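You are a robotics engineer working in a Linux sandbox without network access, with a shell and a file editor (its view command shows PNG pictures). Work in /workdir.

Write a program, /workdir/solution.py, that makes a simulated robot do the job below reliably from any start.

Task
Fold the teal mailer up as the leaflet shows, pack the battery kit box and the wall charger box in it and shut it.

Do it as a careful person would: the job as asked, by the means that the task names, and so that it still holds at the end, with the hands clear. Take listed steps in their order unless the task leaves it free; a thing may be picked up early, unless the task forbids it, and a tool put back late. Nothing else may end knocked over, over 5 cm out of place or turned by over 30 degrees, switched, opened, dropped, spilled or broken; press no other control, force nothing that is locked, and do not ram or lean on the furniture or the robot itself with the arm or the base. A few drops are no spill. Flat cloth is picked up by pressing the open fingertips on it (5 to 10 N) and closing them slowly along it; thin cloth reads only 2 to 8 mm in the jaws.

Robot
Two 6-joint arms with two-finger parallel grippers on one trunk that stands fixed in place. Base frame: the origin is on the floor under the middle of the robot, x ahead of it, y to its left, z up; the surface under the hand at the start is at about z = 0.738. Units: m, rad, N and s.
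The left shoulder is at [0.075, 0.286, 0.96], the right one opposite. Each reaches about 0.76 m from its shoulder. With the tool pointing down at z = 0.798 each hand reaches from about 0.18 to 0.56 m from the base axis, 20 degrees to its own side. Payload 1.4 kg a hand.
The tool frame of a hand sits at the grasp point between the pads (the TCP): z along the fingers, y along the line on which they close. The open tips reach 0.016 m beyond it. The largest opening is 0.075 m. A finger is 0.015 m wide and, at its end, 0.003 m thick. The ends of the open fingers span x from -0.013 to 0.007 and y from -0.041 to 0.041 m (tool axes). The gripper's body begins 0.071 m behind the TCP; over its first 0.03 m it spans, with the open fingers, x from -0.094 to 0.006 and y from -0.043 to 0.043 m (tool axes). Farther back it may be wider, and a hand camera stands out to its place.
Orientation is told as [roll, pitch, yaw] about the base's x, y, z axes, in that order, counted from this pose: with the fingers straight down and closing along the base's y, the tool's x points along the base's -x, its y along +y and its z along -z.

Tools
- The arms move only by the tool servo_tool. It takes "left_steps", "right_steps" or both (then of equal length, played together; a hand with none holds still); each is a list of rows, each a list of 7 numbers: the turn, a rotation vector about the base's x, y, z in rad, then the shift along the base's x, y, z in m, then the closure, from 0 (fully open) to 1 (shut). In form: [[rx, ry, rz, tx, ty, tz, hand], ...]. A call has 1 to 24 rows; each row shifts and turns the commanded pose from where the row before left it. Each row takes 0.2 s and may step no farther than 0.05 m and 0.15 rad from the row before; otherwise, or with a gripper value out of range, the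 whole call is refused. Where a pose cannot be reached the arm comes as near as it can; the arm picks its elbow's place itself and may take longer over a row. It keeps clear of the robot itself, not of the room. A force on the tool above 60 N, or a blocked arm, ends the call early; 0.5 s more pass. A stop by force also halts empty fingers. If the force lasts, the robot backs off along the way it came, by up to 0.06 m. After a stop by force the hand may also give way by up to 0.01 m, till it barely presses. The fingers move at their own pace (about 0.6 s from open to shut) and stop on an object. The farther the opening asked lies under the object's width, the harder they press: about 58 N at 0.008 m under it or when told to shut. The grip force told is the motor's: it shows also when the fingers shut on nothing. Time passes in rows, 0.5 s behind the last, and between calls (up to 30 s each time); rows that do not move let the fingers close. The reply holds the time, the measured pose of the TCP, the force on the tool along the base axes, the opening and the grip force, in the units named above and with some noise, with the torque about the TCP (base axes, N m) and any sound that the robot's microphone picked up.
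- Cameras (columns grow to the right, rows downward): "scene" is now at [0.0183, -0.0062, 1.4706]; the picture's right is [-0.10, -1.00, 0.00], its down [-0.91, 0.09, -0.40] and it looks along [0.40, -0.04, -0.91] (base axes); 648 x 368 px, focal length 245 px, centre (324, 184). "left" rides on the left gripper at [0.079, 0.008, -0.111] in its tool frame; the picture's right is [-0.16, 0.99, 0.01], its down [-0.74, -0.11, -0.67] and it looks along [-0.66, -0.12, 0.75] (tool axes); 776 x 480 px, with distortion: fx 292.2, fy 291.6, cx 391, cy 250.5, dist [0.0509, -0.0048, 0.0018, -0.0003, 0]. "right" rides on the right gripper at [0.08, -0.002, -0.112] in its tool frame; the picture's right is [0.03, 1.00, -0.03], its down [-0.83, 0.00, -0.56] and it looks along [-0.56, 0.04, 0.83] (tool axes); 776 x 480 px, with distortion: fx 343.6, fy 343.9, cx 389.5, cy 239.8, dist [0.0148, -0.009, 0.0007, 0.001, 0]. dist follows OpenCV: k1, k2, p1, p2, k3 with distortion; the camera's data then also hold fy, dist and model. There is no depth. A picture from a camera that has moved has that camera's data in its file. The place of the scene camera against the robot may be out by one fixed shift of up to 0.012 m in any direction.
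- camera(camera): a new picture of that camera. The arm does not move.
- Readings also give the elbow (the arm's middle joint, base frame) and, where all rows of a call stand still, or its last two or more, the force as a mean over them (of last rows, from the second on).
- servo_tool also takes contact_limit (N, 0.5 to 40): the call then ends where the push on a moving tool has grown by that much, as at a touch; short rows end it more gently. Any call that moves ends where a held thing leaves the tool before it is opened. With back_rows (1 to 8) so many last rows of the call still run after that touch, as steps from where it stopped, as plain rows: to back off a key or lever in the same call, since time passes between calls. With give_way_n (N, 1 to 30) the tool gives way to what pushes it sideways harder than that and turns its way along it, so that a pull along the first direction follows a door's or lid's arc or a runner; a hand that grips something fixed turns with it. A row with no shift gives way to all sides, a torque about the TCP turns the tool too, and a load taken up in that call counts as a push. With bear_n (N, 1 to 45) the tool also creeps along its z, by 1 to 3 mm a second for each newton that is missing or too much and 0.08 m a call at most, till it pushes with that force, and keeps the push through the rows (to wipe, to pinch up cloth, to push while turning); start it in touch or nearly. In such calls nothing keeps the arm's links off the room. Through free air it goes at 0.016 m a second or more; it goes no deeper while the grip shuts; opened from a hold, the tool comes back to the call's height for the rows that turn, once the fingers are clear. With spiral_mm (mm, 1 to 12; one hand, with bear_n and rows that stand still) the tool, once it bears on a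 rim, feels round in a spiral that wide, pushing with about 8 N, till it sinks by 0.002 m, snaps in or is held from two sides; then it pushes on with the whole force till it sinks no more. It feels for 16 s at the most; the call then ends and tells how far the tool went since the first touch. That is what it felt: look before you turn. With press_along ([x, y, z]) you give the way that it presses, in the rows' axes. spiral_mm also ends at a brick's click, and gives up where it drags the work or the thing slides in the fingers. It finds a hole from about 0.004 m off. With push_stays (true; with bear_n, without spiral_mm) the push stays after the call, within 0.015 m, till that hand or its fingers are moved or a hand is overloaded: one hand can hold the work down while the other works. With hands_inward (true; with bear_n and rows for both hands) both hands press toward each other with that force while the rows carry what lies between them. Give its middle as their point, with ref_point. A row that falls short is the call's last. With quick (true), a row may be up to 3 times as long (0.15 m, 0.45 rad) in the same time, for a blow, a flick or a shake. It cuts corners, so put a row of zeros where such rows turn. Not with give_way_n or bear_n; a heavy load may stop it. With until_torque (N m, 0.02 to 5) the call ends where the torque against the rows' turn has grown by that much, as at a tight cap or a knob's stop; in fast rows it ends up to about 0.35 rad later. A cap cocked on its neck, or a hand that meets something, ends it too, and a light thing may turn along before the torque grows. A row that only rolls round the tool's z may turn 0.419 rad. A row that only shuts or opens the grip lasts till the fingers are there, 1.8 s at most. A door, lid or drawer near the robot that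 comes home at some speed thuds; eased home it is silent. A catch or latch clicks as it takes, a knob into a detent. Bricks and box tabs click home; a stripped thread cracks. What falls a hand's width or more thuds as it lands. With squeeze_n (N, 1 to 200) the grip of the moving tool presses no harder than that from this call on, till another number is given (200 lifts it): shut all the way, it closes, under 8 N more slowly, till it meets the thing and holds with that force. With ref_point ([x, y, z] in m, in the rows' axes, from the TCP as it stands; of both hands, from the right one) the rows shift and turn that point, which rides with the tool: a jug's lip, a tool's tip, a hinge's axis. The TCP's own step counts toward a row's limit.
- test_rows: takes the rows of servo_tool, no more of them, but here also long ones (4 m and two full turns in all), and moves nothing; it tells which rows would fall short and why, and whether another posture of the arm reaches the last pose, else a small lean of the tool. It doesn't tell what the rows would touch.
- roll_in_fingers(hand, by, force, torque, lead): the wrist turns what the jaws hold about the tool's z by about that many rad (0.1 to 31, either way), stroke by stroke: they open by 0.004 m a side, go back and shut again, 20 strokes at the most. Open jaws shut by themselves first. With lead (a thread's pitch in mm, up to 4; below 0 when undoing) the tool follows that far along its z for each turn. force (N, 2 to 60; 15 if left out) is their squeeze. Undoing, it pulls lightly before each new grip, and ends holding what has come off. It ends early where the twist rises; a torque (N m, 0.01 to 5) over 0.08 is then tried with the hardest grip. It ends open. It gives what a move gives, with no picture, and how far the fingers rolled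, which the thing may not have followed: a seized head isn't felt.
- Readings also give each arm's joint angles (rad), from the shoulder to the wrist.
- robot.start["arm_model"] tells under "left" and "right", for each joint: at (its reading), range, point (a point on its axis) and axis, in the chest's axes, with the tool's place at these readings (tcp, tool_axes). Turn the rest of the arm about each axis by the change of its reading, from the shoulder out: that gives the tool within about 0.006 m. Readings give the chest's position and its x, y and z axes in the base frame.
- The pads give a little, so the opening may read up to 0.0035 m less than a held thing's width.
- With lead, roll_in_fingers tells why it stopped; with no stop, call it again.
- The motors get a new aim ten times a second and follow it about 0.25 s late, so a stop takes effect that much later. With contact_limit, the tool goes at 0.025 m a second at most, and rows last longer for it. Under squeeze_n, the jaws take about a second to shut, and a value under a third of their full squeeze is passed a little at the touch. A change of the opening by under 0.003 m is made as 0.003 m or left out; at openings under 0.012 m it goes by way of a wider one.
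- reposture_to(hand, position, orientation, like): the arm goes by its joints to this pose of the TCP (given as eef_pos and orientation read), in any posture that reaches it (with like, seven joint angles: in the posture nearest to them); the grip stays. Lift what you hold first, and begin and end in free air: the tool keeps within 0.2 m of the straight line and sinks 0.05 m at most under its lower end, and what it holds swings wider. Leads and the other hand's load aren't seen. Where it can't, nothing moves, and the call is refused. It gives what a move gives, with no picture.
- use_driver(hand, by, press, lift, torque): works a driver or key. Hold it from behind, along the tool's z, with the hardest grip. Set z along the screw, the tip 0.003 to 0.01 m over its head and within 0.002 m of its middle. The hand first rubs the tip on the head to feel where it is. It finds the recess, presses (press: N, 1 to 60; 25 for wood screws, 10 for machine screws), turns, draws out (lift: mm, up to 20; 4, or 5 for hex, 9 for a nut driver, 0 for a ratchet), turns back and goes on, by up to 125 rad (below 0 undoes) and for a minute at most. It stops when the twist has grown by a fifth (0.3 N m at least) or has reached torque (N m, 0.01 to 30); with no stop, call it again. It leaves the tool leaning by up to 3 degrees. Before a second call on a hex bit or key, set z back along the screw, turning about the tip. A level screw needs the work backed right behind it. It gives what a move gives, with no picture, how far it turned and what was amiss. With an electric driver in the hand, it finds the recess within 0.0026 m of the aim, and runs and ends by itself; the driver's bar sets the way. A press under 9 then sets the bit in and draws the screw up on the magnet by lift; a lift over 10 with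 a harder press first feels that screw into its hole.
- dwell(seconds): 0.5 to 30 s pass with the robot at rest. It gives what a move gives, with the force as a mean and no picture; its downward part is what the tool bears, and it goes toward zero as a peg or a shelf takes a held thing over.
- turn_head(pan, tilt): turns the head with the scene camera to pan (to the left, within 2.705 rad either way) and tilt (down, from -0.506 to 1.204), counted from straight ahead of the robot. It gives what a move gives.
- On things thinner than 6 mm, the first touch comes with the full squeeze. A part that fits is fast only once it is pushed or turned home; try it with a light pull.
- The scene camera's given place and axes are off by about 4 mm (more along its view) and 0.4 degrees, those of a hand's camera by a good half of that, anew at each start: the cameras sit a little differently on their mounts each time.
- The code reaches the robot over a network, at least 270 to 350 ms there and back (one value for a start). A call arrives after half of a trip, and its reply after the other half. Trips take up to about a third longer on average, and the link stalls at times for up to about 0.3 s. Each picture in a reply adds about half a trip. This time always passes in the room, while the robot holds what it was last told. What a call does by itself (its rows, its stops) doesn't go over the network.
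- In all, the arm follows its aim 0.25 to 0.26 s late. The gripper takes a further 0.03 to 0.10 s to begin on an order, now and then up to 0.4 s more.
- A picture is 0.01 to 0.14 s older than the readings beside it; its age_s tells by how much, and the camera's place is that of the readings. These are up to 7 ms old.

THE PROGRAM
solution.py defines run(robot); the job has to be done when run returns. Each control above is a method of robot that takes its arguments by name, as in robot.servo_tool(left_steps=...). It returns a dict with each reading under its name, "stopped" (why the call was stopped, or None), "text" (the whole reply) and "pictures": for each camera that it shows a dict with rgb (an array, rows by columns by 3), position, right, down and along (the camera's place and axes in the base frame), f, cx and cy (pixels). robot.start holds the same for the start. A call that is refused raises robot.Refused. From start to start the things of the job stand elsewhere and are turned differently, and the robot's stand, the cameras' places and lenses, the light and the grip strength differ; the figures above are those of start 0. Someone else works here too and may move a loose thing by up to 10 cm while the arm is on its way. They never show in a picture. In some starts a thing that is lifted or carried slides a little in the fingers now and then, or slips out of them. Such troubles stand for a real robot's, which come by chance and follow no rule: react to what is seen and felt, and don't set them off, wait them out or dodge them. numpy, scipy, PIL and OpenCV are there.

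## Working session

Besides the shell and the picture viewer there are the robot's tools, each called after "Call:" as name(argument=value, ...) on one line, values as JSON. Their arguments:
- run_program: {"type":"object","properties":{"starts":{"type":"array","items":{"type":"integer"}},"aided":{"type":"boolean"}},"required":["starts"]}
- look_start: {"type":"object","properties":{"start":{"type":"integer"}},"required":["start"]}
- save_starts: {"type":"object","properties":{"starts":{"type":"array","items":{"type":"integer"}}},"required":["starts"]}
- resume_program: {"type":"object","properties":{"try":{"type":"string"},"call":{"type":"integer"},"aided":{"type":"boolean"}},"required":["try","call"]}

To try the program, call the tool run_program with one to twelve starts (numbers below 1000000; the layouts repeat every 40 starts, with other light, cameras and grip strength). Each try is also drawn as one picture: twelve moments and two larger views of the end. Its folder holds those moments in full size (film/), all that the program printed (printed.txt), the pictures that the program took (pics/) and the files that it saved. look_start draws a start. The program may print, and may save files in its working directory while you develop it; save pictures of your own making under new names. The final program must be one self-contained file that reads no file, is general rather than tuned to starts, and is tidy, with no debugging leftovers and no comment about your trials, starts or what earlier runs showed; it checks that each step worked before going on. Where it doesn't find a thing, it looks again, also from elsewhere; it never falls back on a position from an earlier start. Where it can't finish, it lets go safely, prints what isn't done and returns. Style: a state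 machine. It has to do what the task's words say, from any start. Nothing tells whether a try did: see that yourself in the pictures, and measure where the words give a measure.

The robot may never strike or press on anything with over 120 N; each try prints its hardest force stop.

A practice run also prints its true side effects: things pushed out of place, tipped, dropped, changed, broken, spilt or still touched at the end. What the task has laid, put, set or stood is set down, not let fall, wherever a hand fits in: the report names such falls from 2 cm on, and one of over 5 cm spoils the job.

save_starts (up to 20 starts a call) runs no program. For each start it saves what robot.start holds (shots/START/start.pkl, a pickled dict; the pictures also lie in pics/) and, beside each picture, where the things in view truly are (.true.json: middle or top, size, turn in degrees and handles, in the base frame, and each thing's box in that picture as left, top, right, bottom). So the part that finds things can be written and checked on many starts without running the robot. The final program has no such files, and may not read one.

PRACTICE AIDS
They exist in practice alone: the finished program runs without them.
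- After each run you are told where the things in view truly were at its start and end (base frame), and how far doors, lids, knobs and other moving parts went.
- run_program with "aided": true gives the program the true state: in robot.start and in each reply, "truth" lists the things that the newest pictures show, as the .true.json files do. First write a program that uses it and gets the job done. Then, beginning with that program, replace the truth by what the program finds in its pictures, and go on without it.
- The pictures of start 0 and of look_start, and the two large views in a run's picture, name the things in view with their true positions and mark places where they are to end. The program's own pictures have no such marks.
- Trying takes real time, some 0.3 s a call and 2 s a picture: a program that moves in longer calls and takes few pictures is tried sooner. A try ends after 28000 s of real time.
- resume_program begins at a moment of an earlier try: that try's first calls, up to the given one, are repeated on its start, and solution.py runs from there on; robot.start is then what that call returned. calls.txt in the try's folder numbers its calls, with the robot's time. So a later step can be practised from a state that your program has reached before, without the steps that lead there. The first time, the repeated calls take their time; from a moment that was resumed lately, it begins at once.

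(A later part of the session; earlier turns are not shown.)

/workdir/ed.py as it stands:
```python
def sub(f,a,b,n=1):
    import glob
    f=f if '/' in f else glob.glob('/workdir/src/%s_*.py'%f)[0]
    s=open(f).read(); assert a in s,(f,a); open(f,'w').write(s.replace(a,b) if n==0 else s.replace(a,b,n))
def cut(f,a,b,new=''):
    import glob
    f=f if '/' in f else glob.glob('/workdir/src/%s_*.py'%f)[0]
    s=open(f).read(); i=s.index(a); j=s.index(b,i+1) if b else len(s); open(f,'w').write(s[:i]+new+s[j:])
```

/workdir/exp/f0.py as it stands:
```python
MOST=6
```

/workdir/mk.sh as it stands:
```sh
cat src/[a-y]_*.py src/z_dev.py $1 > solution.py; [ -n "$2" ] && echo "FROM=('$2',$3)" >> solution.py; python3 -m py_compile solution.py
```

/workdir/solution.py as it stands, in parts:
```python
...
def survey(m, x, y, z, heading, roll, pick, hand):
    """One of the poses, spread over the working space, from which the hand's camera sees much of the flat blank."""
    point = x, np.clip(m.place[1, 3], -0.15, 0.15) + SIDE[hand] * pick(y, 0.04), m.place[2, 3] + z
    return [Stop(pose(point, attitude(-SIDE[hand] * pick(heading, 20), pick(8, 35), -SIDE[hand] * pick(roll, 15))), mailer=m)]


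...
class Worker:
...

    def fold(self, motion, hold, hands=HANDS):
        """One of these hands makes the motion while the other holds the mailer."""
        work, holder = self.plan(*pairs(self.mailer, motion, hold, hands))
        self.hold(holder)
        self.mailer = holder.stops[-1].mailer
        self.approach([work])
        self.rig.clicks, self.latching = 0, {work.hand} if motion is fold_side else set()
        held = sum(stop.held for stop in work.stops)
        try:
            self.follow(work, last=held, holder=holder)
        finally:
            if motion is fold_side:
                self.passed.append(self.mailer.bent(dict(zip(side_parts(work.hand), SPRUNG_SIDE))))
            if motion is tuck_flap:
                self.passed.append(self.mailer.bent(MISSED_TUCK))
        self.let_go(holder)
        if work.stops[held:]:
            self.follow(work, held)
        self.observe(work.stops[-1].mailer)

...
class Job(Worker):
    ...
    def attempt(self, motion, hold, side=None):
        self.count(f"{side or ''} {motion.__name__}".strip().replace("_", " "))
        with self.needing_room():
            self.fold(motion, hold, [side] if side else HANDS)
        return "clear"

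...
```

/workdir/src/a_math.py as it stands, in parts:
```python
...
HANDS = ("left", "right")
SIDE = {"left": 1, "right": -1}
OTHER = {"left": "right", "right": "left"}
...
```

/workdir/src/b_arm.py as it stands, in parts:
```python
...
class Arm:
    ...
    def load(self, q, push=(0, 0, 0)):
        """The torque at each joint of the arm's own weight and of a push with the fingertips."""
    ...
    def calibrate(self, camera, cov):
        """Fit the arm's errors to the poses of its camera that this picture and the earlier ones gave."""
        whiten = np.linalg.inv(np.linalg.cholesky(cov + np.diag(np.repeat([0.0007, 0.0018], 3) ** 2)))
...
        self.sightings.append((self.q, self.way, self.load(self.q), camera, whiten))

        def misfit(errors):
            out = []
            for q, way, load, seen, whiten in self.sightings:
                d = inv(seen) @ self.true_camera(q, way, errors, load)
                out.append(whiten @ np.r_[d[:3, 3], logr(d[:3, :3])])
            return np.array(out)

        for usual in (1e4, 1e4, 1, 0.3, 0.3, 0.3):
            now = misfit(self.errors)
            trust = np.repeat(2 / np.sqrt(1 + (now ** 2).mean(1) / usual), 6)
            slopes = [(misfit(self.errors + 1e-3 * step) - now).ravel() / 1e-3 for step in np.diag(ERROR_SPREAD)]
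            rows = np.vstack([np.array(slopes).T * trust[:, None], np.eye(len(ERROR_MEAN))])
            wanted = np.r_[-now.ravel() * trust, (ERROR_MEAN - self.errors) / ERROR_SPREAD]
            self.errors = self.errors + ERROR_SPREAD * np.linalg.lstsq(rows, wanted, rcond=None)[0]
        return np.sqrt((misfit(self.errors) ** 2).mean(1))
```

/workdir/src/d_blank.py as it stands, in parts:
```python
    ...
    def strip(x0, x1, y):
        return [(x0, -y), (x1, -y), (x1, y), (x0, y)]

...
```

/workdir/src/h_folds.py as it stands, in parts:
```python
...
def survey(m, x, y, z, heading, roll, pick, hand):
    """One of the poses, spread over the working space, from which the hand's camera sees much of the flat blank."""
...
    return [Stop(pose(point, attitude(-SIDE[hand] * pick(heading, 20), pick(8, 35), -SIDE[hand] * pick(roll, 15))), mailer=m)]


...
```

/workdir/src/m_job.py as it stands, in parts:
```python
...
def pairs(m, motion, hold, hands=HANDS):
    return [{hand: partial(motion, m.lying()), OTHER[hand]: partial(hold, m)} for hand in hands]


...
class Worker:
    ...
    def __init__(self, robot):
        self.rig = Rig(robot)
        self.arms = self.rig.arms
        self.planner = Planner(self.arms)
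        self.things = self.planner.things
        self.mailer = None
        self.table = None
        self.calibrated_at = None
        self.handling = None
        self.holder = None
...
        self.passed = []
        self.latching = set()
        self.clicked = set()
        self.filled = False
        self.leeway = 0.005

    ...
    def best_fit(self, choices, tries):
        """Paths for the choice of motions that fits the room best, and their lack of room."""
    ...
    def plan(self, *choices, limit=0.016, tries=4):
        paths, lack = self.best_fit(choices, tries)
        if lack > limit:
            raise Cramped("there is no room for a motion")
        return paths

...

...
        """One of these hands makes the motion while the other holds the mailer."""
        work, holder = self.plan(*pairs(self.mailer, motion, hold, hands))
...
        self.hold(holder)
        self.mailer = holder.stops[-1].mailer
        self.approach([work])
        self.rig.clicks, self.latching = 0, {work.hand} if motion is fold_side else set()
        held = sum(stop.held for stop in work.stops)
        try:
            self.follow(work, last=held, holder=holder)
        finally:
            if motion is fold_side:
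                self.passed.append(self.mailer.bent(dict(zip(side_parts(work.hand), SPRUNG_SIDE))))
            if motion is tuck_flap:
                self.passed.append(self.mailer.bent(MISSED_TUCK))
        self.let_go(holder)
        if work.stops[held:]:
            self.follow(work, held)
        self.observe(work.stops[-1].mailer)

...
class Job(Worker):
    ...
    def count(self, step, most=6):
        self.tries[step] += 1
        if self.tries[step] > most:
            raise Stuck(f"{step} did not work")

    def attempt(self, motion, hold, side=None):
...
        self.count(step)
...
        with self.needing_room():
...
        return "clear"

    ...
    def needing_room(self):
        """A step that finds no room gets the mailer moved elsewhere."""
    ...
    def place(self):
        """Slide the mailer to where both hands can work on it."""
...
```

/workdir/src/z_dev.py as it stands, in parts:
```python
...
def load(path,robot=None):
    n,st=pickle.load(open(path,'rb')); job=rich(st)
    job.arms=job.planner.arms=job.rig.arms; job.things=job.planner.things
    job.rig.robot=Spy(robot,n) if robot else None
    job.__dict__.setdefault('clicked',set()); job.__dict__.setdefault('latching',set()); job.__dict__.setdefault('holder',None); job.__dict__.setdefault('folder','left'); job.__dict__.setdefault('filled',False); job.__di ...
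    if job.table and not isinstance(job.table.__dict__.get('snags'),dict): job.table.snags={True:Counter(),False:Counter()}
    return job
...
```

```bash
cd /workdir && python3 - <<'EOF'
from ed import *
sub('b','''        self.sightings.append((self.q, self.way, self.load(self.q), camera, whiten))
''','''        # The errors of an arm that is stretched out tell little about those of the bent arm.
        whiten *= np.interp(self.q[2], [0.6, 1.0], [0.25, 1])
        self.sightings.append((self.q, self.way, self.load(self.q), camera, whiten))
''')
sub('h','''    point = x, np.clip(m.place[1, 3], -0.15, 0.15) + SIDE[hand] * pick(y, 0.04), m.place[2, 3] + z
''','''    aside = SIDE[hand] * np.clip(m.place[1, 3], -0.15, 0.15) + y
    point = x, SIDE[hand] * pick(max(aside, 0.05 + aside / 2), 0.04), m.place[2, 3] + z
''')
sub('m','''        self.count(f"{side or ''} {motion.__name__}".strip().replace("_", " "))
        with self.needing_room():
            self.fold(motion, hold, [side] if side else HANDS)
''','''        """Try a fold; where either hand may do it and it has failed twice, the hands swap their parts if they can."""
        step, hands = f"{side or ''} {motion.__name__}".strip().replace("_", " "), [side] if side else HANDS
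        self.count(step)
        if not side and self.tries[step] in (3, 5):
            swapped = [OTHER[self.folder]]
            hands = swapped if self.best_fit(pairs(self.mailer, motion, hold, swapped), 2)[1] < 0.006 else hands
        with self.needing_room():
            self.fold(motion, hold, hands)
''')
sub('m','''        work, holder = self.plan(*pairs(self.mailer, motion, hold, hands))
''','''        work, holder = self.plan(*pairs(self.mailer, motion, hold, hands))
        self.folder = work.hand
''')
sub('m','''        self.holder = None
        self.passed = []
''','''        self.holder = None
        self.folder = "left"
        self.passed = []
''')
sub('m','def fold(self, motion, hold, hands=HANDS):','def fold(self, motion, hold, hands):')
sub('z',"job.__dict__.setdefault('holder',None);","job.__dict__.setdefault('holder',None); job.__dict__.setdefault('folder','left');")
EOF
cat runs/1[456]*/log.txt | grep PLAN | awk '{print $3, substr($4,1,1)}' | grep "lift_front\|raise_\|crease_front\|crease_back \|stand_\|twist_flap\|tuck\|lift_lid" | sort | uniq -c | tr '\n' ';'; cat sx.py
```

```text
      7 crease_back l;     61 crease_back r;     20 crease_front l;     35 crease_front r;     21 lift_front l;     19 lift_front r;      1 lift_lid l;      2 lift_lid r;      2 raise_back l;     32 raise_back r;      9 raise_front l;     25 raise_front r;     15 stand_back l;     17 stand_back r;      5 tuck_flap l;     23 tuck_flap r;      3 twist_flap l;     24 twist_flap r;import sys,glob,re
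AB={'crease_back_ear':'cbe','twist_front_ear':'tfe','crease_back':'cb','crease_front':'cf','lift_side':'ls','fold_side':'FS','raise_front':'rf','raise_back':'rb','lift_front':'lf','twist_wing':'tw','twist_flap':'tf','lead_wings':'lw','tuck_flap':'TUCK','stand_back':'sb','stand_front':'sf','draw_carton':'dc','lean_lid':'ll'}
for d in sorted(glob.glob('runs/%s*/log.txt'%sys.argv[1])):
    out=[]; last=''
    for l in open(d):
        w=l.split()
        if len(w)>2 and w[1]=='PLAN':
            big=re.findall(r'[RMTDOB](?:[7-9]|\d\d+)@\d+',l); out.append((w[0]+':' if big or w[2] in('fold_side','lead_wings','lift_front') else '')+AB.get(w[2],w[2])+'.'+w[3][0]+('('+','.join(big)+')' if big else ''))
        elif l.startswith('In state'): out.append('!!['+re.sub(r'stopped in row \d+ |the |\(the readings.*|\(hand on.*','',l[9:].strip())[:60]+']')
        elif 'heard' in l: out.append('*'+l.split('heard: ')[1].strip().replace('click, click','cc')[:20])
        elif 'out of reach' in l:
            if out[-1:]!=['OOR']: out.append('OOR')
        elif l.startswith(('Not done','END','Traceback')) or 'Error' in l: out.append(l.strip()[:60])
        elif len(w)>1 and w[1]=='saw':
            last=' '.join(x for x in w[2:-1] if not re.match('[lr][TI]=',x))
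            bad=[x for x in w if (m:=re.match(r'(\w+)=(-?\d+)\((-?\d+)\)',x)) and abs(int(m[2])-int(m[3]))>14 and m[1][1:] not in('T','I')]
            if bad and '?'+','.join(bad) not in out[-3:]: out.append('?'+','.join(bad))
    print(d.split('/')[1][4:],' '.join(out),'|',last[:60])
```

```bash
cd /workdir && sh mk.sh exp/f0.py && python3 -c "import ast;ast.parse(open('solution.py').read())"
```

```text
(no output)
```

Call:
run_program(starts=[139,114,97,124,91,92,93,94,95,96], aided=true)

```text
start 139: the program ran to its end; ended at 1754 s after 736 calls; force stops 1, the hardest at 62 N; side effects: none; picture: runs/180_start139/film.png
truly, at the start (base frame, m): teal mailer middle [0.287, 0.159, 0.75], turned -110.0 degrees; battery kit box middle [0.52, -0.09, 0.758], turned -6.0 degrees; teal mailer inside top [0.29, 0.158, 0.752], turned -110.0 degrees; wall charger box middle [0.439, -0.169, 0.763], turned 2.0 degrees; lens ring middle [0.363, -0.462, 0.764], turned -115.0 degrees; lens ring middle [0.382, -0.422, 0.764], turned -115.0 degrees; camera module middle [0.405, -0.372, 0.766], turned -115.0 degrees; loudspeaker middle [0.41, -0.488, 0.765], turned -115.0 degrees; sim reader middle [0.432, -0.443, 0.765], turned -115.0 degrees; teal mailer front wall middle [0.192, 0.194, 0.75], turned to 0.0 degrees (shut 90.0, open 0.0); teal mailer back wall middle [0.382, 0.124, 0.75], turned to 0.0 degrees (shut 90.0, open 0.0); camera module middle [0.424, -0.331, 0.766], turned -115.0 degrees; vibration motor middle [0.453, -0.396, 0.766], turned -115.0 degrees; teal mailer left outer wall middle [0.337, 0.293, 0.75], turned to 0.0 degrees (shut 90.0, open 0.0); parts carrier middle [0.451, -0.43, 0.757], turned -115.0 degrees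; teal mailer right outer wall middle [0.237, 0.025, 0.75], turned to 0.0 degrees (shut 90.0, open 0.0)
truly, at the end (base frame, m): teal mailer middle [0.426, 0.001, 0.75], turned -91.0 degrees; battery kit box middle [0.283, -0.426, 0.759], turned 60.0 degrees; teal mailer inside top [0.43, 0.001, 0.752], turned -91.0 degrees; wall charger box middle [0.224, 0.014, 0.763], turned -1.0 degrees; teal mailer right lid wing middle [0.477, -0.113, 0.886], turned to 49.2 degrees (shut 90.0, open 0.0); teal mailer left lid wing middle [0.499, 0.123, 0.885], turned to 1.2 degrees (shut 90.0, open 0.0); teal mailer tuck flap middle [0.502, 0.0, 0.98], turned to 0.0 degrees (shut 90.0, open 0.0); teal mailer right inner wall middle [0.423, -0.179, 0.832], turned to 13.3 degrees (shut 90.0, open 0.0); teal mailer left wall top middle [0.427, 0.107, 0.82], turned to 87.2 degrees (shut 90.0, open 0.0); teal mailer lid middle [0.498, 0.0, 0.884], turned to -0.8 degrees (shut 90.0, open 0.0); teal mailer right wall top middle [0.424, -0.159, 0.8], turned to 2.3 degrees (shut 90.0, open 0.0); teal mailer left outer wall middle [0.427, 0.11, 0.785], turned to 89.6 degrees (shut 90.0, open 0.0); teal mailer left inner wall middle [0.427, 0.103, 0.786], turned to 92.2 degrees (shut 90.0, open 0.0); teal mailer left back ear middle [0.465, 0.106, 0.785], turned to 89.6 degrees (shut 90.0, open 0.0); teal mailer left front ear middle [0.39, 0.107, 0.785], turned to 89.6 degrees (shut 90.0, open 0.0); teal mailer right back ear middle [0.462, -0.107, 0.785], turned to 84.5 degrees (shut 90.0, open 0.0)
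truly, parts that move: teal mailer front wall turns from 90 (shut) to 0 (open) degrees: 0 at the start, 0 to 147.9 on the way, 88 at the end; teal mailer back wall turns from 90 (shut) to 0 (open) degrees: 0 at the start, 0 to 147.7 on the way, 88 at the end; teal mailer left outer wall turns from 90 (shut) to 0 (open) degrees: 0 at the start, -2.7 to 107.1 on the way, 89.6 at the end; teal mailer right outer wall turns from 90 (shut) to 0 (open) degrees: 0 at the start, -1 to 90.4 on the way, 43.4 at the end; teal mailer left inner wall turns from 90 (shut) to 0 (open) degrees: 0 at the start, 0 to 135 on the way, 92.2 at the end; teal mailer left front ear turns from 90 (shut) to 0 (open) degrees: -0 at the start, -25.3 to 157.5 on the way, 89.6 at the end; teal mailer left wall top turns from 90 (shut) to 0 (open) degrees: 0 at the start, -10.6 to 92.5 on the way, 87.2 at the end; teal mailer left back ear turns from 90 (shut) to 0 (open) degrees: 0 at the start, -26.4 to 153.7 on the way, 89.6 at the end

start 114: the program ran to its end; ended at 1575 s after 679 calls; force stops 0; side effects: none; picture: runs/180_start114/film.png
truly, at the start (base frame, m): teal mailer middle [0.373, 0.251, 0.736], turned -83.0 degrees; battery kit box middle [0.383, -0.093, 0.743], turned -13.0 degrees; teal mailer inside top [0.377, 0.252, 0.737], turned -83.0 degrees; wall charger box middle [0.579, -0.03, 0.746], turned 41.0 degrees; lens ring middle [0.479, -0.393, 0.75], turned -85.0 degrees; lens ring middle [0.475, -0.344, 0.75], turned -85.0 degrees; loudspeaker middle [0.533, -0.392, 0.752], turned -85.0 degrees; sim reader middle [0.528, -0.338, 0.752], turned -85.0 degrees; camera module middle [0.47, -0.284, 0.752], turned -85.0 degrees; vibration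 motor middle [0.523, -0.281, 0.752], turned -85.0 degrees; parts carrier middle [0.539, -0.315, 0.743], turned -85.0 degrees; camera module middle [0.466, -0.235, 0.752], turned -85.0 degrees; teal mailer front wall middle [0.273, 0.24, 0.736], turned to 0.0 degrees (shut 90.0, open 0.0); teal mailer left outer wall middle [0.356, 0.393, 0.736], turned to 0.0 degrees (shut 90.0, open 0.0); teal mailer left front ear middle [0.258, 0.374, 0.736], turned to -0.0 degrees (shut 90.0, open 0.0); charging coil middle [0.606, -0.401, 0.75], turned -85.0 degrees
truly, at the end (base frame, m): yellow cloth middle [0.302, 0.699, 0.753], its own corners [[0.382, 0.727, 0.741], [0.343, 0.657, 0.737], [0.222, 0.663, 0.735], [0.243, 0.803, 0.737]], 29% lying open; lens ring middle [0.479, -0.393, 0.75], turned -85.0 degrees; lens ring middle [0.475, -0.344, 0.75], turned -85.0 degrees; loudspeaker middle [0.533, -0.392, 0.752], turned -85.0 degrees; teal mailer left wall top middle [0.429, 0.191, 0.805], turned to 90.0 degrees (shut 90.0, open 0.0); camera module middle [0.47, -0.284, 0.752], turned -85.0 degrees; teal mailer left outer wall middle [0.429, 0.195, 0.771], turned to 89.6 degrees (shut 90.0, open 0.0); sim reader middle [0.528, -0.338, 0.752], turned -85.0 degrees; teal mailer left inner wall middle [0.428, 0.188, 0.771], turned to 90.3 degrees (shut 90.0, open 0.0); teal mailer left lid wing middle [0.428, 0.184, 0.777], turned to 88.1 degrees (shut 90.0, open 0.0); camera module middle [0.466, -0.235, 0.752], turned -85.0 degrees; vibration motor middle [0.523, -0.281, 0.752], turned -85.0 degrees; parts carrier middle [0.539, -0.315, 0.743], turned -85.0 degrees; charging coil middle [0.606, -0.401, 0.75], turned -85.0 degrees; phone frame middle [0.517, -0.79, 0.747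], turned -55.0 degrees; earpiece middle [0.519, -0.231, 0.752], turned -85.0 degrees
truly, parts that move: teal mailer front wall turns from 90 (shut) to 0 (open) degrees: 0 at the start, 0 to 150.5 on the way, 89.3 at the end; teal mailer left outer wall turns from 90 (shut) to 0 (open) degrees: 0 at the start, -3.9 to 92.4 on the way, 89.6 at the end; teal mailer left front ear turns from 90 (shut) to 0 (open) degrees: -0 at the start, -32.9 to 157.7 on the way, 89.6 at the end; teal mailer left inner wall turns from 90 (shut) to 0 (open) degrees: 0 at the start, 0 to 113 on the way, 90.3 at the end; teal mailer left wall top turns from 90 (shut) to 0 (open) degrees: 0 at the start, -0.4 to 94.1 on the way, 90 at the end; teal mailer left back ear turns from 90 (shut) to 0 (open) degrees: 0 at the start, -21.7 to 149 on the way, 89.6 at the end; teal mailer left lid wing turns from 90 (shut) to 0 (open) degrees: 0 at the start, 0 to 107.5 on the way, 88.1 at the end; teal mailer back wall turns from 90 (shut) to 0 (open) degrees: -0 at the start, -0 to 146.7 on the way, 91 at the end

start 97: the program ran to its end; ended at 1947 s after 877 calls; force stops 0; side effects: none; picture: runs/180_start97/film.png
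truly, at the start (base frame, m): teal mailer middle [0.352, 0.317, 0.738], turned -96.0 degrees; battery kit box middle [0.419, -0.043, 0.747], turned -137.0 degrees; teal mailer inside top [0.356, 0.316, 0.74], turned -96.0 degrees; wall charger box middle [0.599, 0.084, 0.75], turned 45.0 degrees; teal mailer front wall middle [0.252, 0.328, 0.738], turned to 0.0 degrees (shut 90.0, open 0.0); teal mailer left front ear middle [0.268, 0.462, 0.738], turned to -0.0 degrees (shut 90.0, open 0.0); teal mailer left outer wall middle [0.368, 0.459, 0.738], turned to 0.0 degrees (shut 90.0, open 0.0); teal mailer right front ear middle [0.238, 0.194, 0.738], turned to -0.0 degrees (shut 90.0, open 0.0); teal mailer right outer wall middle [0.336, 0.175, 0.738], turned to 0.0 degrees (shut 90.0, open 0.0); teal mailer left wall top middle [0.372, 0.496, 0.738], turned to 0.0 degrees (shut 90.0, open 0.0); teal mailer back wall middle [0.453, 0.305, 0.738], turned to -0.0 degrees (shut 90.0, open 0.0); teal mailer right wall top middle [0.332, 0.137, 0.738], turned to 0.0 degrees (shut 90.0, open 0.0); teal mailer left inner wall middle [0.377, 0.533, 0.738], turned to 0.0 degrees (shut 90.0, open 0.0); teal mailer left back ear middle [0.466, 0.44, 0.738], turned to 0.0 degrees (shut 90.0, open 0.0); teal mailer right back ear middle [0.436, 0.171, 0.738], turned to 0.0 degrees (shut 90.0, open 0.0); lens ring middle [0.561, -0.289, 0.753], turned -77.0 degrees
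truly, at the end (base frame, m): teal mailer middle [0.439, 0.064, 0.738], turned -91.0 degrees; yellow cloth middle [0.244, 0.758, 0.755], its own corners [[0.319, 0.795, 0.743], [0.29, 0.721, 0.739], [0.169, 0.711, 0.738], [0.172, 0.853, 0.74]], 29% lying open; teal mailer left wall top middle [0.44, 0.169, 0.808], turned to 89.0 degrees (shut 90.0, open 0.0); teal mailer left outer wall middle [0.44, 0.173, 0.773], turned to 89.6 degrees (shut 90.0, open 0.0); lens ring middle [0.561, -0.289, 0.753], turned -77.0 degrees; teal mailer left inner wall middle [0.44, 0.165, 0.774], turned to 90.4 degrees (shut 90.0, open 0.0); teal mailer left lid wing middle [0.44, 0.161, 0.779], turned to 89.1 degrees (shut 90.0, open 0.0); lens ring middle [0.551, -0.246, 0.753], turned -77.0 degrees
truly, parts that move: teal mailer front wall turns from 90 (shut) to 0 (open) degrees: 0 at the start, 0 to 144.8 on the way, 89.3 at the end; teal mailer left front ear turns from 90 (shut) to 0 (open) degrees: -0 at the start, -17.2 to 157.9 on the way, 89.6 at the end; teal mailer left outer wall turns from 90 (shut) to 0 (open) degrees: 0 at the start, -3.2 to 92.6 on the way, 89.6 at the end; teal mailer right front ear turns from 90 (shut) to 0 (open) degrees: -0 at the start, -17.2 to 158.3 on the way, 89.6 at the end; teal mailer right outer wall turns from 90 (shut) to 0 (open) degrees: 0 at the start, -2.6 to 90.4 on the way, 89.6 at the end; teal mailer left wall top turns from 90 (shut) to 0 (open) degrees: 0 at the start, -0.4 to 94.6 on the way, 89 at the end; teal mailer back wall turns from 90 (shut) to 0 (open) degrees: -0 at the start, -0 to 144.8 on the way, 91.1 at the end; teal mailer right wall top turns from 90 (shut) to 0 (open) degrees: 0 at the start, -0.2 to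 99.1 on the way, 92.9 at the end

start 124: the program ran to its end; ended at 2206 s after 1038 calls; force stops 0; side effects: none; picture: runs/180_start124/film.png
truly, at the start (base frame, m): teal mailer middle [0.393, 0.126, 0.741], turned -85.0 degrees; battery kit box middle [0.324, -0.21, 0.748], turned 74.0 degrees; teal mailer inside top [0.397, 0.127, 0.743], turned -85.0 degrees; wall charger box middle [0.576, -0.09, 0.752], turned 21.0 degrees; teal mailer right inner wall middle [0.413, -0.091, 0.741], turned to 0.0 degrees (shut 90.0, open 0.0); teal mailer front wall middle [0.293, 0.117, 0.741], turned to 0.0 degrees (shut 90.0, open 0.0); teal mailer right wall top middle [0.41, -0.054, 0.741], turned to 0.0 degrees (shut 90.0, open 0.0); camera module middle [0.481, -0.26, 0.758], turned -94.0 degrees; teal mailer right front ear middle [0.306, -0.017, 0.741], turned to -0.0 degrees (shut 90.0, open 0.0); teal mailer right outer wall middle [0.406, -0.016, 0.741], turned to 0.0 degrees (shut 90.0, open 0.0); camera module middle [0.477, -0.311, 0.758], turned -94.0 degrees; teal mailer left front ear middle [0.281, 0.251, 0.741], turned to -0.0 degrees (shut 90.0, open 0.0); earpiece middle [0.533, -0.264, 0.757], turned -94.0 degrees; teal mailer left outer wall middle [0.38, 0.269, 0.741], turned to 0.0 degrees (shut 90.0, open 0.0); vibration motor middle [0.529, -0.317, 0.757], turned -94.0 degrees; teal mailer right back ear middle [0.505, 0.001, 0.741], turned to 0.0 degrees (shut 90.0, open 0.0)
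truly, at the end (base frame, m): teal mailer middle [0.424, 0.074, 0.741], turned -88.0 degrees; battery kit box middle [0.428, 0.109, 0.751], turned 3.0 degrees; teal mailer inside top [0.428, 0.074, 0.743], turned -88.0 degrees; wall charger box middle [0.431, 0.037, 0.755], turned 4.0 degrees; yellow cloth middle [0.33, 0.689, 0.758], its own corners [[0.411, 0.714, 0.746], [0.37, 0.645, 0.742], [0.249, 0.655, 0.741], [0.274, 0.794, 0.742]], 29% lying open; lens ring middle [0.469, -0.425, 0.755], turned -94.0 degrees; lens ring middle [0.473, -0.374, 0.755], turned -94.0 degrees; loudspeaker middle [0.521, -0.432, 0.757], turned -94.0 degrees; camera module middle [0.477, -0.311, 0.758], turned -94.0 degrees; sim reader middle [0.525, -0.376, 0.757], turned -94.0 degrees; vibration motor middle [0.529, -0.317, 0.757], turned -94.0 degrees; camera module middle [0.481, -0.26, 0.758], turned -94.0 degrees; parts carrier middle [0.539, -0.353, 0.748], turned -94.0 degrees; charging coil middle [0.59, -0.453, 0.755], turned -94.0 degrees; teal mailer left lid wing middle [0.426, 0.172, 0.846], turned to 87.2 degrees (shut 90.0, open 0.0); teal mailer left wall top middle [0.42, 0.179, 0.81], turned to 93.7 degrees (shut 90.0, open 0.0)
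truly, parts that move: teal mailer right inner wall turns from 90 (shut) to 0 (open) degrees: 0 at the start, 0 to 132 on the way, 91.1 at the end; teal mailer front wall turns from 90 (shut) to 0 (open) degrees: 0 at the start, 0 to 148.3 on the way, 90.6 at the end; teal mailer right wall top turns from 90 (shut) to 0 (open) degrees: 0 at the start, -0.4 to 89.3 on the way, 88.3 at the end; teal mailer right front ear turns from 90 (shut) to 0 (open) degrees: -0 at the start, -27.4 to 158.2 on the way, 89.6 at the end; teal mailer right outer wall turns from 90 (shut) to 0 (open) degrees: 0 at the start, -4.7 to 90.4 on the way, 89.6 at the end; teal mailer left front ear turns from 90 (shut) to 0 (open) degrees: -0 at the start, -27 to 157.8 on the way, 89.6 at the end; teal mailer left outer wall turns from 90 (shut) to 0 (open) degrees: 0 at the start, -5 to 91.9 on the way, 89.6 at the end; teal mailer right back ear turns from 90 (shut) to 0 (open) degrees: 0 at the start, -27.5 to 152.1 on the way, 89.6 at the end

start 91: the program ran to its end; ended at 1341 s after 562 calls; force stops 0; side effects: none; picture: runs/180_start91/film.png
truly, at the start (base frame, m): teal mailer middle [0.377, 0.043, 0.745], turned -93.0 degrees; battery kit box middle [0.283, -0.308, 0.754], turned -103.0 degrees; teal mailer inside top [0.381, 0.043, 0.747], turned -93.0 degrees; wall charger box middle [0.588, -0.278, 0.758], turned -14.0 degrees; teal mailer right inner wall middle [0.364, -0.174, 0.745], turned to 0.0 degrees (shut 90.0, open 0.0); teal mailer left inner wall middle [0.39, 0.261, 0.745], turned to 0.0 degrees (shut 90.0, open 0.0); teal mailer right wall top middle [0.366, -0.137, 0.745], turned to 0.0 degrees (shut 90.0, open 0.0); camera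 module middle [0.398, -0.458, 0.761], turned -107.0 degrees; teal mailer left wall top middle [0.388, 0.224, 0.745], turned to 0.0 degrees (shut 90.0, open 0.0); earpiece middle [0.444, -0.472, 0.76], turned -107.0 degrees; teal mailer right outer wall middle [0.369, -0.099, 0.745], turned to 0.0 degrees (shut 90.0, open 0.0); yellow cloth middle [0.508, 0.515, 0.762], its own corners [[0.593, 0.517, 0.75], [0.534, 0.462, 0.746], [0.42, 0.506, 0.745], [0.485, 0.632, 0.747]], 29% lying open; camera module middle [0.384, -0.505, 0.761], turned -107.0 degrees; teal mailer left front ear middle [0.286, 0.184, 0.745], turned to -0.0 degrees (shut 90.0, open 0.0); teal mailer right front ear middle [0.27, -0.085, 0.745], turned to -0.0 degrees (shut 90.0, open 0.0); teal mailer left outer wall middle [0.386, 0.186, 0.745], turned to 0.0 degrees (shut 90.0, open 0.0)
truly, at the end (base frame, m): teal mailer middle [0.423, -0.055, 0.745], turned -95.0 degrees; battery kit box middle [0.337, -0.362, 0.755], turned -30.0 degrees; teal mailer inside top [0.427, -0.055, 0.747], turned -95.0 degrees; wall charger box middle [0.299, -0.465, 0.759], turned -31.0 degrees; teal mailer right lid wing middle [0.467, -0.173, 0.881], turned to 47.5 degrees (shut 90.0, open 0.0); teal mailer left lid wing middle [0.504, 0.062, 0.88], turned to 1.3 degrees (shut 90.0, open 0.0); teal mailer tuck flap middle [0.5, -0.061, 0.975], turned to 0.0 degrees (shut 90.0, open 0.0); teal mailer right inner wall middle [0.408, -0.238, 0.825], turned to 2.2 degrees (shut 90.0, open 0.0); teal mailer left wall top middle [0.431, 0.05, 0.815], turned to 90.3 degrees (shut 90.0, open 0.0); teal mailer lid middle [0.495, -0.06, 0.879], turned to -0.9 degrees (shut 90.0, open 0.0); teal mailer right wall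 top middle [0.41, -0.213, 0.797], turned to 1.2 degrees (shut 90.0, open 0.0); teal mailer left outer wall middle [0.431, 0.054, 0.78], turned to 89.6 degrees (shut 90.0, open 0.0); teal mailer left inner wall middle [0.431, 0.046, 0.78], turned to 89.1 degrees (shut 90.0, open 0.0); teal mailer left front ear middle [0.394, 0.053, 0.78], turned to 89.6 degrees (shut 90.0, open 0.0); teal mailer right back ear middle [0.452, -0.165, 0.78], turned to 84.8 degrees (shut 90.0, open 0.0); teal mailer left back ear middle [0.469, 0.047, 0.78], turned to 89.6 degrees (shut 90.0, open 0.0)
truly, parts that move: teal mailer right inner wall turns from 90 (shut) to 0 (open) degrees: 0 at the start, -0.7 to 16.5 on the way, 2.2 at the end; teal mailer left inner wall turns from 90 (shut) to 0 (open) degrees: 0 at the start, 0 to 120.6 on the way, 89.1 at the end; teal mailer right wall top turns from 90 (shut) to 0 (open) degrees: 0 at the start, -0.3 to 6 on the way, 1.2 at the end; teal mailer left wall top turns from 90 (shut) to 0 (open) degrees: 0 at the start, -0.4 to 93.9 on the way, 90.3 at the end; teal mailer right outer wall turns from 90 (shut) to 0 (open) degrees: 0 at the start, -1.4 to 90.4 on the way, 45.7 at the end; teal mailer left front ear turns from 90 (shut) to 0 (open) degrees: -0 at the start, -18.4 to 157.3 on the way, 89.6 at the end; teal mailer right front ear turns from 90 (shut) to 0 (open) degrees: -0 at the start, -18.4 to 157.4 on the way, 84.7 at the end; teal mailer left outer wall turns from 90 (shut) to 0 (open) degrees: 0 at the start, -1.4 to 91.6 on the way, 89.6 at the end

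start 92: the program ran to its end; ended at 1613 s after 700 calls; force stops 1, the hardest at 60 N; side effects: none; picture: runs/180_start92/film.png
truly, at the start (base frame, m): teal mailer middle [0.376, 0.172, 0.745], turned -84.0 degrees; battery kit box middle [0.604, -0.058, 0.753], turned -136.0 degrees; teal mailer inside top [0.38, 0.172, 0.747], turned -84.0 degrees; wall charger box middle [0.304, -0.105, 0.756], turned 165.0 degrees; teal mailer left front ear middle [0.263, 0.295, 0.745], turned to -0.0 degrees (shut 90.0, open 0.0); teal mailer front wall middle [0.276, 0.161, 0.745], turned to 0.0 degrees (shut 90.0, open 0.0); teal mailer left outer wall middle [0.361, 0.314, 0.745], turned to 0.0 degrees (shut 90.0, open 0.0); teal mailer right inner wall middle [0.4, -0.045, 0.745], turned to 0.0 degrees (shut 90.0, open 0.0); teal mailer right wall top middle [0.396, -0.008, 0.745], turned to 0.0 degrees (shut 90.0, open 0.0); teal mailer right front ear middle [0.292, 0.027, 0.745], turned to -0.0 degrees (shut 90.0, open 0.0); teal mailer left wall top middle [0.357, 0.352, 0.745], turned to 0.0 degrees (shut 90.0, open 0.0); teal mailer right outer wall middle [0.392, 0.03, 0.745], turned to 0.0 degrees (shut 90.0, open 0.0); teal mailer left inner wall middle [0.353, 0.389, 0.745], turned to 0.0 degrees (shut 90.0, open 0.0); teal mailer left back ear middle [0.461, 0.317, 0.745], turned to 0.0 degrees (shut 90.0, open 0.0); teal mailer back wall middle [0.477, 0.183, 0.745], turned to -0.0 degrees (shut 90.0, open 0.0); camera module middle [0.45, -0.244, 0.762], turned -86.0 degrees
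truly, at the end (base frame, m): yellow cloth middle [0.318, 0.708, 0.762], its own corners [[0.399, 0.733, 0.75], [0.357, 0.665, 0.746], [0.236, 0.676, 0.745], [0.264, 0.815, 0.746]], 29% lying open; lens ring middle [0.461, -0.409, 0.759], turned -86.0 degrees; lens ring middle [0.457, -0.358, 0.759], turned -86.0 degrees; loudspeaker middle [0.513, -0.41, 0.761], turned -86.0 degrees; camera module middle [0.453, -0.295, 0.762], turned -86.0 degrees; sim reader middle [0.509, -0.353, 0.761], turned -86.0 degrees; teal mailer left wall top middle [0.4, 0.178, 0.814], turned to 89.8 degrees (shut 90.0, open 0.0); camera module middle [0.45, -0.244, 0.762], turned -86.0 degrees; vibration motor middle [0.505, -0.294, 0.761], turned -86.0 degrees; parts carrier middle [0.52, -0.329, 0.752], turned -86.0 degrees; charging coil middle [0.584, -0.421, 0.759], turned -86.0 degrees; teal mailer left outer wall middle [0.4, 0.181, 0.78], turned to 89.6 degrees (shut 90.0, open 0.0); teal mailer left inner wall middle [0.401, 0.174, 0.78], turned to 89.6 degrees (shut 90.0, open 0.0); teal mailer left lid wing middle [0.402, 0.171, 0.786], turned to 89.1 degrees (shut 90.0, open 0.0); phone frame middle [0.46, -0.796, 0.757], turned -107.0 degrees; phone battery pack middle [0.579, -0.342, 0.762], turned -86.0 degrees
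truly, parts that move: teal mailer left front ear turns from 90 (shut) to 0 (open) degrees: -0 at the start, -18.1 to 157.8 on the way, 89.6 at the end; teal mailer front wall turns from 90 (shut) to 0 (open) degrees: 0 at the start, 0 to 145.3 on the way, 89.3 at the end; teal mailer left outer wall turns from 90 (shut) to 0 (open) degrees: 0 at the start, -7.1 to 93.3 on the way, 89.6 at the end; teal mailer right inner wall turns from 90 (shut) to 0 (open) degrees: 0 at the start, 0 to 135.5 on the way, 87.9 at the end; teal mailer right wall top turns from 90 (shut) to 0 (open) degrees: 0 at the start, -9.4 to 99.3 on the way, 92.5 at the end; teal mailer right front ear turns from 90 (shut) to 0 (open) degrees: -0 at the start, -18.1 to 158.4 on the way, 89.6 at the end; teal mailer left wall top turns from 90 (shut) to 0 (open) degrees: 0 at the start, -0.4 to 93.9 on the way, 89.8 at the end; teal mailer right outer wall turns from 90 (shut) to 0 (open) degrees: 0 at the start, -1 to 90.4 on the way, 89.6 at the end

start 93: the program ran to its end; ended at 1439 s after 615 calls; force stops 0; side effects: none; picture: runs/180_start93/film.png
truly, at the start (base frame, m): teal mailer middle [0.401, 0.168, 0.736], turned -85.0 degrees; battery kit box middle [0.398, -0.147, 0.744], turned 66.0 degrees; teal mailer inside top [0.405, 0.168, 0.737], turned -85.0 degrees; wall charger box middle [0.498, -0.143, 0.747], turned -176.0 degrees; teal mailer front wall middle [0.3, 0.16, 0.736], turned to 0.0 degrees (shut 90.0, open 0.0); teal mailer left front ear middle [0.291, 0.295, 0.736], turned to -0.0 degrees (shut 90.0, open 0.0); teal mailer left outer wall middle [0.389, 0.311, 0.736], turned to 0.0 degrees (shut 90.0, open 0.0); teal mailer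 back wall middle [0.502, 0.176, 0.736], turned to -0.0 degrees (shut 90.0, open 0.0); teal mailer right front ear middle [0.312, 0.025, 0.736], turned to -0.0 degrees (shut 90.0, open 0.0); teal mailer left wall top middle [0.386, 0.348, 0.736], turned to 0.0 degrees (shut 90.0, open 0.0); teal mailer right outer wall middle [0.412, 0.026, 0.736], turned to 0.0 degrees (shut 90.0, open 0.0); teal mailer left back ear middle [0.489, 0.311, 0.736], turned to 0.0 degrees (shut 90.0, open 0.0); teal mailer left inner wall middle [0.383, 0.385, 0.736], turned to 0.0 degrees (shut 90.0, open 0.0); lens ring middle [0.548, -0.404, 0.749], turned -109.0 degrees; teal mailer right wall top middle [0.415, -0.012, 0.736], turned to 0.0 degrees (shut 90.0, open 0.0); teal mailer right back ear middle [0.511, 0.042, 0.736], turned to 0.0 degrees (shut 90.0, open 0.0)
truly, at the end (base frame, m): yellow cloth middle [0.386, 0.671, 0.753], its own corners [[0.466, 0.697, 0.741], [0.426, 0.628, 0.737], [0.305, 0.636, 0.735], [0.329, 0.776, 0.737]], 29% lying open; lens ring middle [0.548, -0.404, 0.749], turned -109.0 degrees; teal mailer left wall top middle [0.418, 0.181, 0.805], turned to 92.7 degrees (shut 90.0, open 0.0); lens ring middle [0.563, -0.359, 0.749], turned -109.0 degrees; teal mailer left outer wall middle [0.418, 0.185, 0.771], turned to 89.6 degrees (shut 90.0, open 0.0); loudspeaker middle [0.593, -0.423, 0.751], turned -109.0 degrees; teal mailer left inner wall middle [0.418, 0.178, 0.771], turned to 87.7 degrees (shut 90.0, open 0.0); teal mailer left lid wing middle [0.418, 0.174, 0.777], turned to 88.1 degrees (shut 90.0, open 0.0); sim reader middle [0.61, -0.373, 0.75], turned -109.0 degrees; camera module middle [0.582, -0.303, 0.751], turned -109.0 degrees
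truly, parts that move: teal mailer front wall turns from 90 (shut) to 0 (open) degrees: 0 at the start, 0 to 144.5 on the way, 89.3 at the end; teal mailer left front ear turns from 90 (shut) to 0 (open) degrees: -0 at the start, -15.4 to 157.6 on the way, 89.6 at the end; teal mailer left outer wall turns from 90 (shut) to 0 (open) degrees: 0 at the start, -3.4 to 92.2 on the way, 89.6 at the end; teal mailer back wall turns from 90 (shut) to 0 (open) degrees: -0 at the start, -0 to 146.9 on the way, 91 at the end; teal mailer right front ear turns from 90 (shut) to 0 (open) degrees: -0 at the start, -15.4 to 158.2 on the way, 89.6 at the end; teal mailer left wall top turns from 90 (shut) to 0 (open) degrees: 0 at the start, -0.4 to 94.1 on the way, 92.7 at the end; teal mailer right outer wall turns from 90 (shut) to 0 (open) degrees: 0 at the start, -0.6 to 90.4 on the way, 89.6 at the end; teal mailer left back ear turns from 90 (shut) to 0 (open) degrees: 0 at the start, -21 to 154.6 on the way, 89.6 at the end

start 94: the program ran to its end; ended at 1320 s after 618 calls; force stops 0; side effects: none; picture: runs/180_start94/film.png
truly, at the start (base frame, m): teal mailer middle [0.315, 0.16, 0.743], turned -67.0 degrees; battery kit box middle [0.337, -0.135, 0.751], turned 115.0 degrees; teal mailer inside top [0.319, 0.161, 0.745], turned -67.0 degrees; wall charger box middle [0.603, -0.099, 0.755], turned -117.0 degrees; teal mailer back wall middle [0.409, 0.199, 0.743], turned to -0.0 degrees (shut 90.0, open 0.0); teal mailer front wall middle [0.222, 0.121, 0.743], turned to 0.0 degrees (shut 90.0, open 0.0); teal mailer left back ear middle [0.355, 0.323, 0.743], turned to 0.0 degrees (shut 90.0, open 0.0); teal mailer left outer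 wall middle [0.26, 0.292, 0.743], turned to 0.0 degrees (shut 90.0, open 0.0); teal mailer right back ear middle [0.459, 0.074, 0.743], turned to 0.0 degrees (shut 90.0, open 0.0); teal mailer right outer wall middle [0.371, 0.028, 0.743], turned to 0.0 degrees (shut 90.0, open 0.0); teal mailer lid middle [0.5, 0.237, 0.743], turned to -0.0 degrees (shut 90.0, open 0.0); lens ring middle [0.425, -0.419, 0.758], turned -84.0 degrees; lens ring middle [0.42, -0.367, 0.758], turned -84.0 degrees; teal mailer left wall top middle [0.245, 0.327, 0.743], turned to 0.0 degrees (shut 90.0, open 0.0); teal mailer right wall top middle [0.385, -0.007, 0.743], turned to 0.0 degrees (shut 90.0, open 0.0); teal mailer left front ear middle [0.171, 0.246, 0.743], turned to -0.0 degrees (shut 90.0, open 0.0)
truly, at the end (base frame, m): teal mailer middle [0.414, 0.162, 0.743], turned -90.0 degrees; battery kit box middle [0.306, -0.261, 0.751], turned -61.0 degrees; teal mailer inside top [0.418, 0.162, 0.745], turned -90.0 degrees; wall charger box middle [0.33, -0.385, 0.755], turned 89.0 degrees; yellow cloth middle [0.243, 0.679, 0.76], its own corners [[0.322, 0.709, 0.748], [0.284, 0.638, 0.744], [0.163, 0.641, 0.743], [0.182, 0.782, 0.745]], 29% lying open; lens ring middle [0.425, -0.419, 0.758], turned -84.0 degrees; teal mailer left front ear middle [0.338, 0.296, 0.776], turned to 15.4 degrees (shut 90.0, open 0.0); teal mailer left inner wall middle [0.414, 0.38, 0.744], turned to 0.2 degrees (shut 90.0, open 0.0); lens ring middle [0.42, -0.367, 0.758], turned -84.0 degrees; teal mailer left wall top middle [0.414, 0.343, 0.744], turned to -0.0 degrees (shut 90.0, open 0.0); loudspeaker middle [0.478, -0.418, 0.76], turned -84.0 degrees; camera module middle [0.414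, -0.303, 0.76], turned -84.0 degrees; sim reader middle [0.472, -0.36, 0.76], turned -84.0 degrees; teal mailer left outer wall middle [0.414, 0.305, 0.744], turned to 0.0 degrees (shut 90.0, open 0.0); teal mailer left lid wing middle [0.514, 0.285, 0.874], turned to 0.1 degrees (shut 90.0, open 0.0); vibration motor middle [0.467, -0.3, 0.76], turned -84.0 degrees
truly, parts that move: teal mailer back wall turns from 90 (shut) to 0 (open) degrees: -0 at the start, -0 to 143.1 on the way, 75.5 at the end; teal mailer front wall turns from 90 (shut) to 0 (open) degrees: 0 at the start, -0.4 to 108.4 on the way, 60.5 at the end; teal mailer left back ear turns from 90 (shut) to 0 (open) degrees: 0 at the start, -11.7 to 0 on the way, -0.9 at the end; teal mailer left outer wall turns from 90 (shut) to 0 (open) degrees: 0 at the start, -3.7 to 3.1 on the way, 0 at the end; teal mailer right back ear turns from 90 (shut) to 0 (open) degrees: 0 at the start, -11.6 to 0.2 on the way, -0.9 at the end; teal mailer right outer wall turns from 90 (shut) to 0 (open) degrees: 0 at the start, -0.7 to 1.9 on the way, 0.3 at the end; teal mailer lid turns from 90 (shut) to 0 (open) degrees: -0 at the start, -1.2 to 4.5 on the way, 0.5 at the end; teal mailer left wall top turns from 90 (shut) to 0 (open) degrees: 0 at the start, -0.4 to 1.2 on the way, -0 at the end

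start 95: the program ran to its end; ended at 1884 s after 865 calls; force stops 0; side effects: none; picture: runs/180_start95/film.png
truly, at the start (base frame, m): teal mailer middle [0.372, 0.142, 0.733], turned -100.0 degrees; battery kit box middle [0.585, -0.191, 0.739], turned 165.0 degrees; teal mailer inside top [0.376, 0.141, 0.734], turned -100.0 degrees; wall charger box middle [0.611, -0.091, 0.744], turned 71.0 degrees; teal mailer front wall middle [0.273, 0.158, 0.733], turned to 0.0 degrees (shut 90.0, open 0.0); lens ring middle [0.46, -0.497, 0.746], turned -91.0 degrees; lens ring middle [0.461, -0.446, 0.746], turned -91.0 degrees; teal mailer right front ear middle [0.251, 0.025, 0.733], turned to -0.0 degrees (shut 90.0, open 0.0); loudspeaker middle [0.516, -0.502, 0.748], turned -91.0 degrees; camera module middle [0.462, -0.383, 0.748], turned -91.0 degrees; teal mailer left front ear middle [0.296, 0.291, 0.733], turned to -0.0 degrees (shut 90.0, open 0.0); sim reader middle [0.517, -0.445, 0.747], turned -91.0 degrees; teal mailer right outer wall middle [0.348, 0.001, 0.733], turned to 0.0 degrees (shut 90.0, open 0.0); teal mailer left outer wall middle [0.396, 0.283, 0.733], turned to 0.0 degrees (shut 90.0, open 0.0); teal mailer back wall middle [0.472, 0.125, 0.733], turned to -0.0 degrees (shut 90.0, open 0.0); camera module middle [0.463, -0.333, 0.748], turned -91.0 degrees
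truly, at the end (base frame, m): yellow cloth middle [0.399, 0.61, 0.749], its own corners [[0.481, 0.63, 0.737], [0.436, 0.564, 0.734], [0.316, 0.582, 0.732], [0.351, 0.72, 0.734]], 29% lying open; lens ring middle [0.46, -0.497, 0.746], turned -91.0 degrees; lens ring middle [0.461, -0.446, 0.746], turned -91.0 degrees; camera module middle [0.462, -0.383, 0.748], turned -91.0 degrees; loudspeaker middle [0.516, -0.502, 0.748], turned -91.0 degrees; sim reader middle [0.517, -0.445, 0.747], turned -91.0 degrees; camera module middle [0.463, -0.333, 0.748], turned -91.0 degrees; vibration motor middle [0.518, -0.386, 0.748], turned -91.0 degrees; parts carrier middle [0.53, -0.422, 0.739], turned -91.0 degrees; earpiece middle [0.519, -0.334, 0.748], turned -91.0 degrees; teal mailer left wall top middle [0.405, 0.177, 0.802], turned to 90.9 degrees (shut 90.0, open 0.0); charging coil middle [0.591, -0.519, 0.745], turned -91.0 degrees; phone battery pack middle [0.593, -0.44, 0.748], turned -91.0 degrees; teal mailer left outer wall middle [0.405, 0.181, 0.767], turned to 89.6 degrees (shut 90.0, open 0.0); teal mailer left lid wing middle [0.405, 0.17, 0.774], turned to 88.2 degrees (shut 90.0, open 0.0); teal mailer left inner wall middle [0.405, 0.174, 0.767], turned to 89.5 degrees (shut 90.0, open 0.0)
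truly, parts that move: teal mailer front wall turns from 90 (shut) to 0 (open) degrees: 0 at the start, 0 to 139.6 on the way, 89.4 at the end; teal mailer right front ear turns from 90 (shut) to 0 (open) degrees: -0 at the start, -4.6 to 158.2 on the way, 89.6 at the end; teal mailer left front ear turns from 90 (shut) to 0 (open) degrees: -0 at the start, -4.2 to 157.1 on the way, 89.6 at the end; teal mailer right outer wall turns from 90 (shut) to 0 (open) degrees: 0 at the start, -0.3 to 90.4 on the way, 89.6 at the end; teal mailer left outer wall turns from 90 (shut) to 0 (open) degrees: 0 at the start, -4.7 to 92.3 on the way, 89.6 at the end; teal mailer back wall turns from 90 (shut) to 0 (open) degrees: -0 at the start, -0 to 141.7 on the way, 90.9 at the end; teal mailer left inner wall turns from 90 (shut) to 0 (open) degrees: 0 at the start, 0 to 122.2 on the way, 89.5 at the end; teal mailer left wall top turns from 90 (shut) to 0 (open) degrees: 0 at the start, -0.4 to 94.1 on the way, 90.9 at the end

start 96: the program ran to its end; ended at 1803 s after 762 calls; force stops 1, the hardest at 60 N; side effects: none; picture: runs/180_start96/film.png
truly, at the start (base frame, m): teal mailer middle [0.42, 0.275, 0.74], turned -57.0 degrees; battery kit box middle [0.351, -0.048, 0.749], turned -21.0 degrees; teal mailer inside top [0.423, 0.277, 0.742], turned -57.0 degrees; wall charger box middle [0.625, -0.071, 0.752], turned 81.0 degrees; lens ring middle [0.515, -0.4, 0.755], turned -81.0 degrees; lens ring middle [0.507, -0.354, 0.755], turned -81.0 degrees; teal mailer front wall middle [0.335, 0.22, 0.74], turned to 0.0 degrees (shut 90.0, open 0.0); teal mailer left front ear middle [0.263, 0.335, 0.74], turned to -0.0 degrees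 (shut 90.0, open 0.0); camera module middle [0.497, -0.296, 0.757], turned -81.0 degrees; loudspeaker middle [0.565, -0.395, 0.756], turned -81.0 degrees; sim reader middle [0.557, -0.344, 0.756], turned -81.0 degrees; teal mailer left outer wall middle [0.343, 0.395, 0.74], turned to 0.0 degrees (shut 90.0, open 0.0); camera module middle [0.49, -0.25, 0.757], turned -81.0 degrees; vibration motor middle [0.548, -0.29, 0.756], turned -81.0 degrees; teal mailer left wall top middle [0.323, 0.427, 0.74], turned to 0.0 degrees (shut 90.0, open 0.0); parts carrier middle [0.565, -0.321, 0.747], turned -81.0 degrees
truly, at the end (base frame, m): teal mailer middle [0.444, 0.065, 0.74], turned -87.0 degrees; yellow cloth middle [0.405, 0.718, 0.757], its own corners [[0.487, 0.74, 0.745], [0.443, 0.673, 0.741], [0.322, 0.688, 0.74], [0.355, 0.826, 0.742]], 29% lying open; lens ring middle [0.515, -0.4, 0.755], turned -81.0 degrees; lens ring middle [0.507, -0.354, 0.755], turned -81.0 degrees; camera module middle [0.497, -0.296, 0.757], turned -81.0 degrees; loudspeaker middle [0.565, -0.395, 0.756], turned -81.0 degrees; sim reader middle [0.557, -0.344, 0.756], turned -81.0 degrees; camera module middle [0.49, -0.25, 0.757], turned -81.0 degrees; vibration motor middle [0.548, -0.29, 0.756], turned -81.0 degrees; parts carrier middle [0.565, -0.321, 0.747], turned -81.0 degrees; teal mailer left wall top middle [0.439, 0.17, 0.809], turned to 88.9 degrees (shut 90.0, open 0.0); earpiece middle [0.54, -0.242, 0.756], turned -81.0 degrees; teal mailer left outer wall middle [0.439, 0.173, 0.775], turned to 89.6 degrees (shut 90.0, open 0.0); phone frame middle [0.499, -0.77, 0.752], turned -98.0 degrees; teal mailer left inner wall middle [0.439, 0.166, 0.776], turned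 to 90.5 degrees (shut 90.0, open 0.0); teal mailer left lid wing middle [0.44, 0.162, 0.781], turned to 89.1 degrees (shut 90.0, open 0.0)
truly, parts that move: teal mailer front wall turns from 90 (shut) to 0 (open) degrees: 0 at the start, 0 to 146.8 on the way, 89.3 at the end; teal mailer left front ear turns from 90 (shut) to 0 (open) degrees: -0 at the start, -21.3 to 157.8 on the way, 89.6 at the end; teal mailer left outer wall turns from 90 (shut) to 0 (open) degrees: 0 at the start, -9.1 to 92.7 on the way, 89.6 at the end; teal mailer left wall top turns from 90 (shut) to 0 (open) degrees: 0 at the start, -0.4 to 94.2 on the way, 88.9 at the end; teal mailer left inner wall turns from 90 (shut) to 0 (open) degrees: 0 at the start, 0 to 123.5 on the way, 90.5 at the end; teal mailer left back ear turns from 90 (shut) to 0 (open) degrees: 0 at the start, -19.6 to 150.1 on the way, 89.6 at the end; teal mailer left lid wing turns from 90 (shut) to 0 (open) degrees: 0 at the start, 0 to 93.4 on the way, 89.1 at the end; teal mailer right front ear turns from 90 (shut) to 0 (open) degrees: -0 at the start, -21.3 to 159 on the way, 89.6 at the end
```

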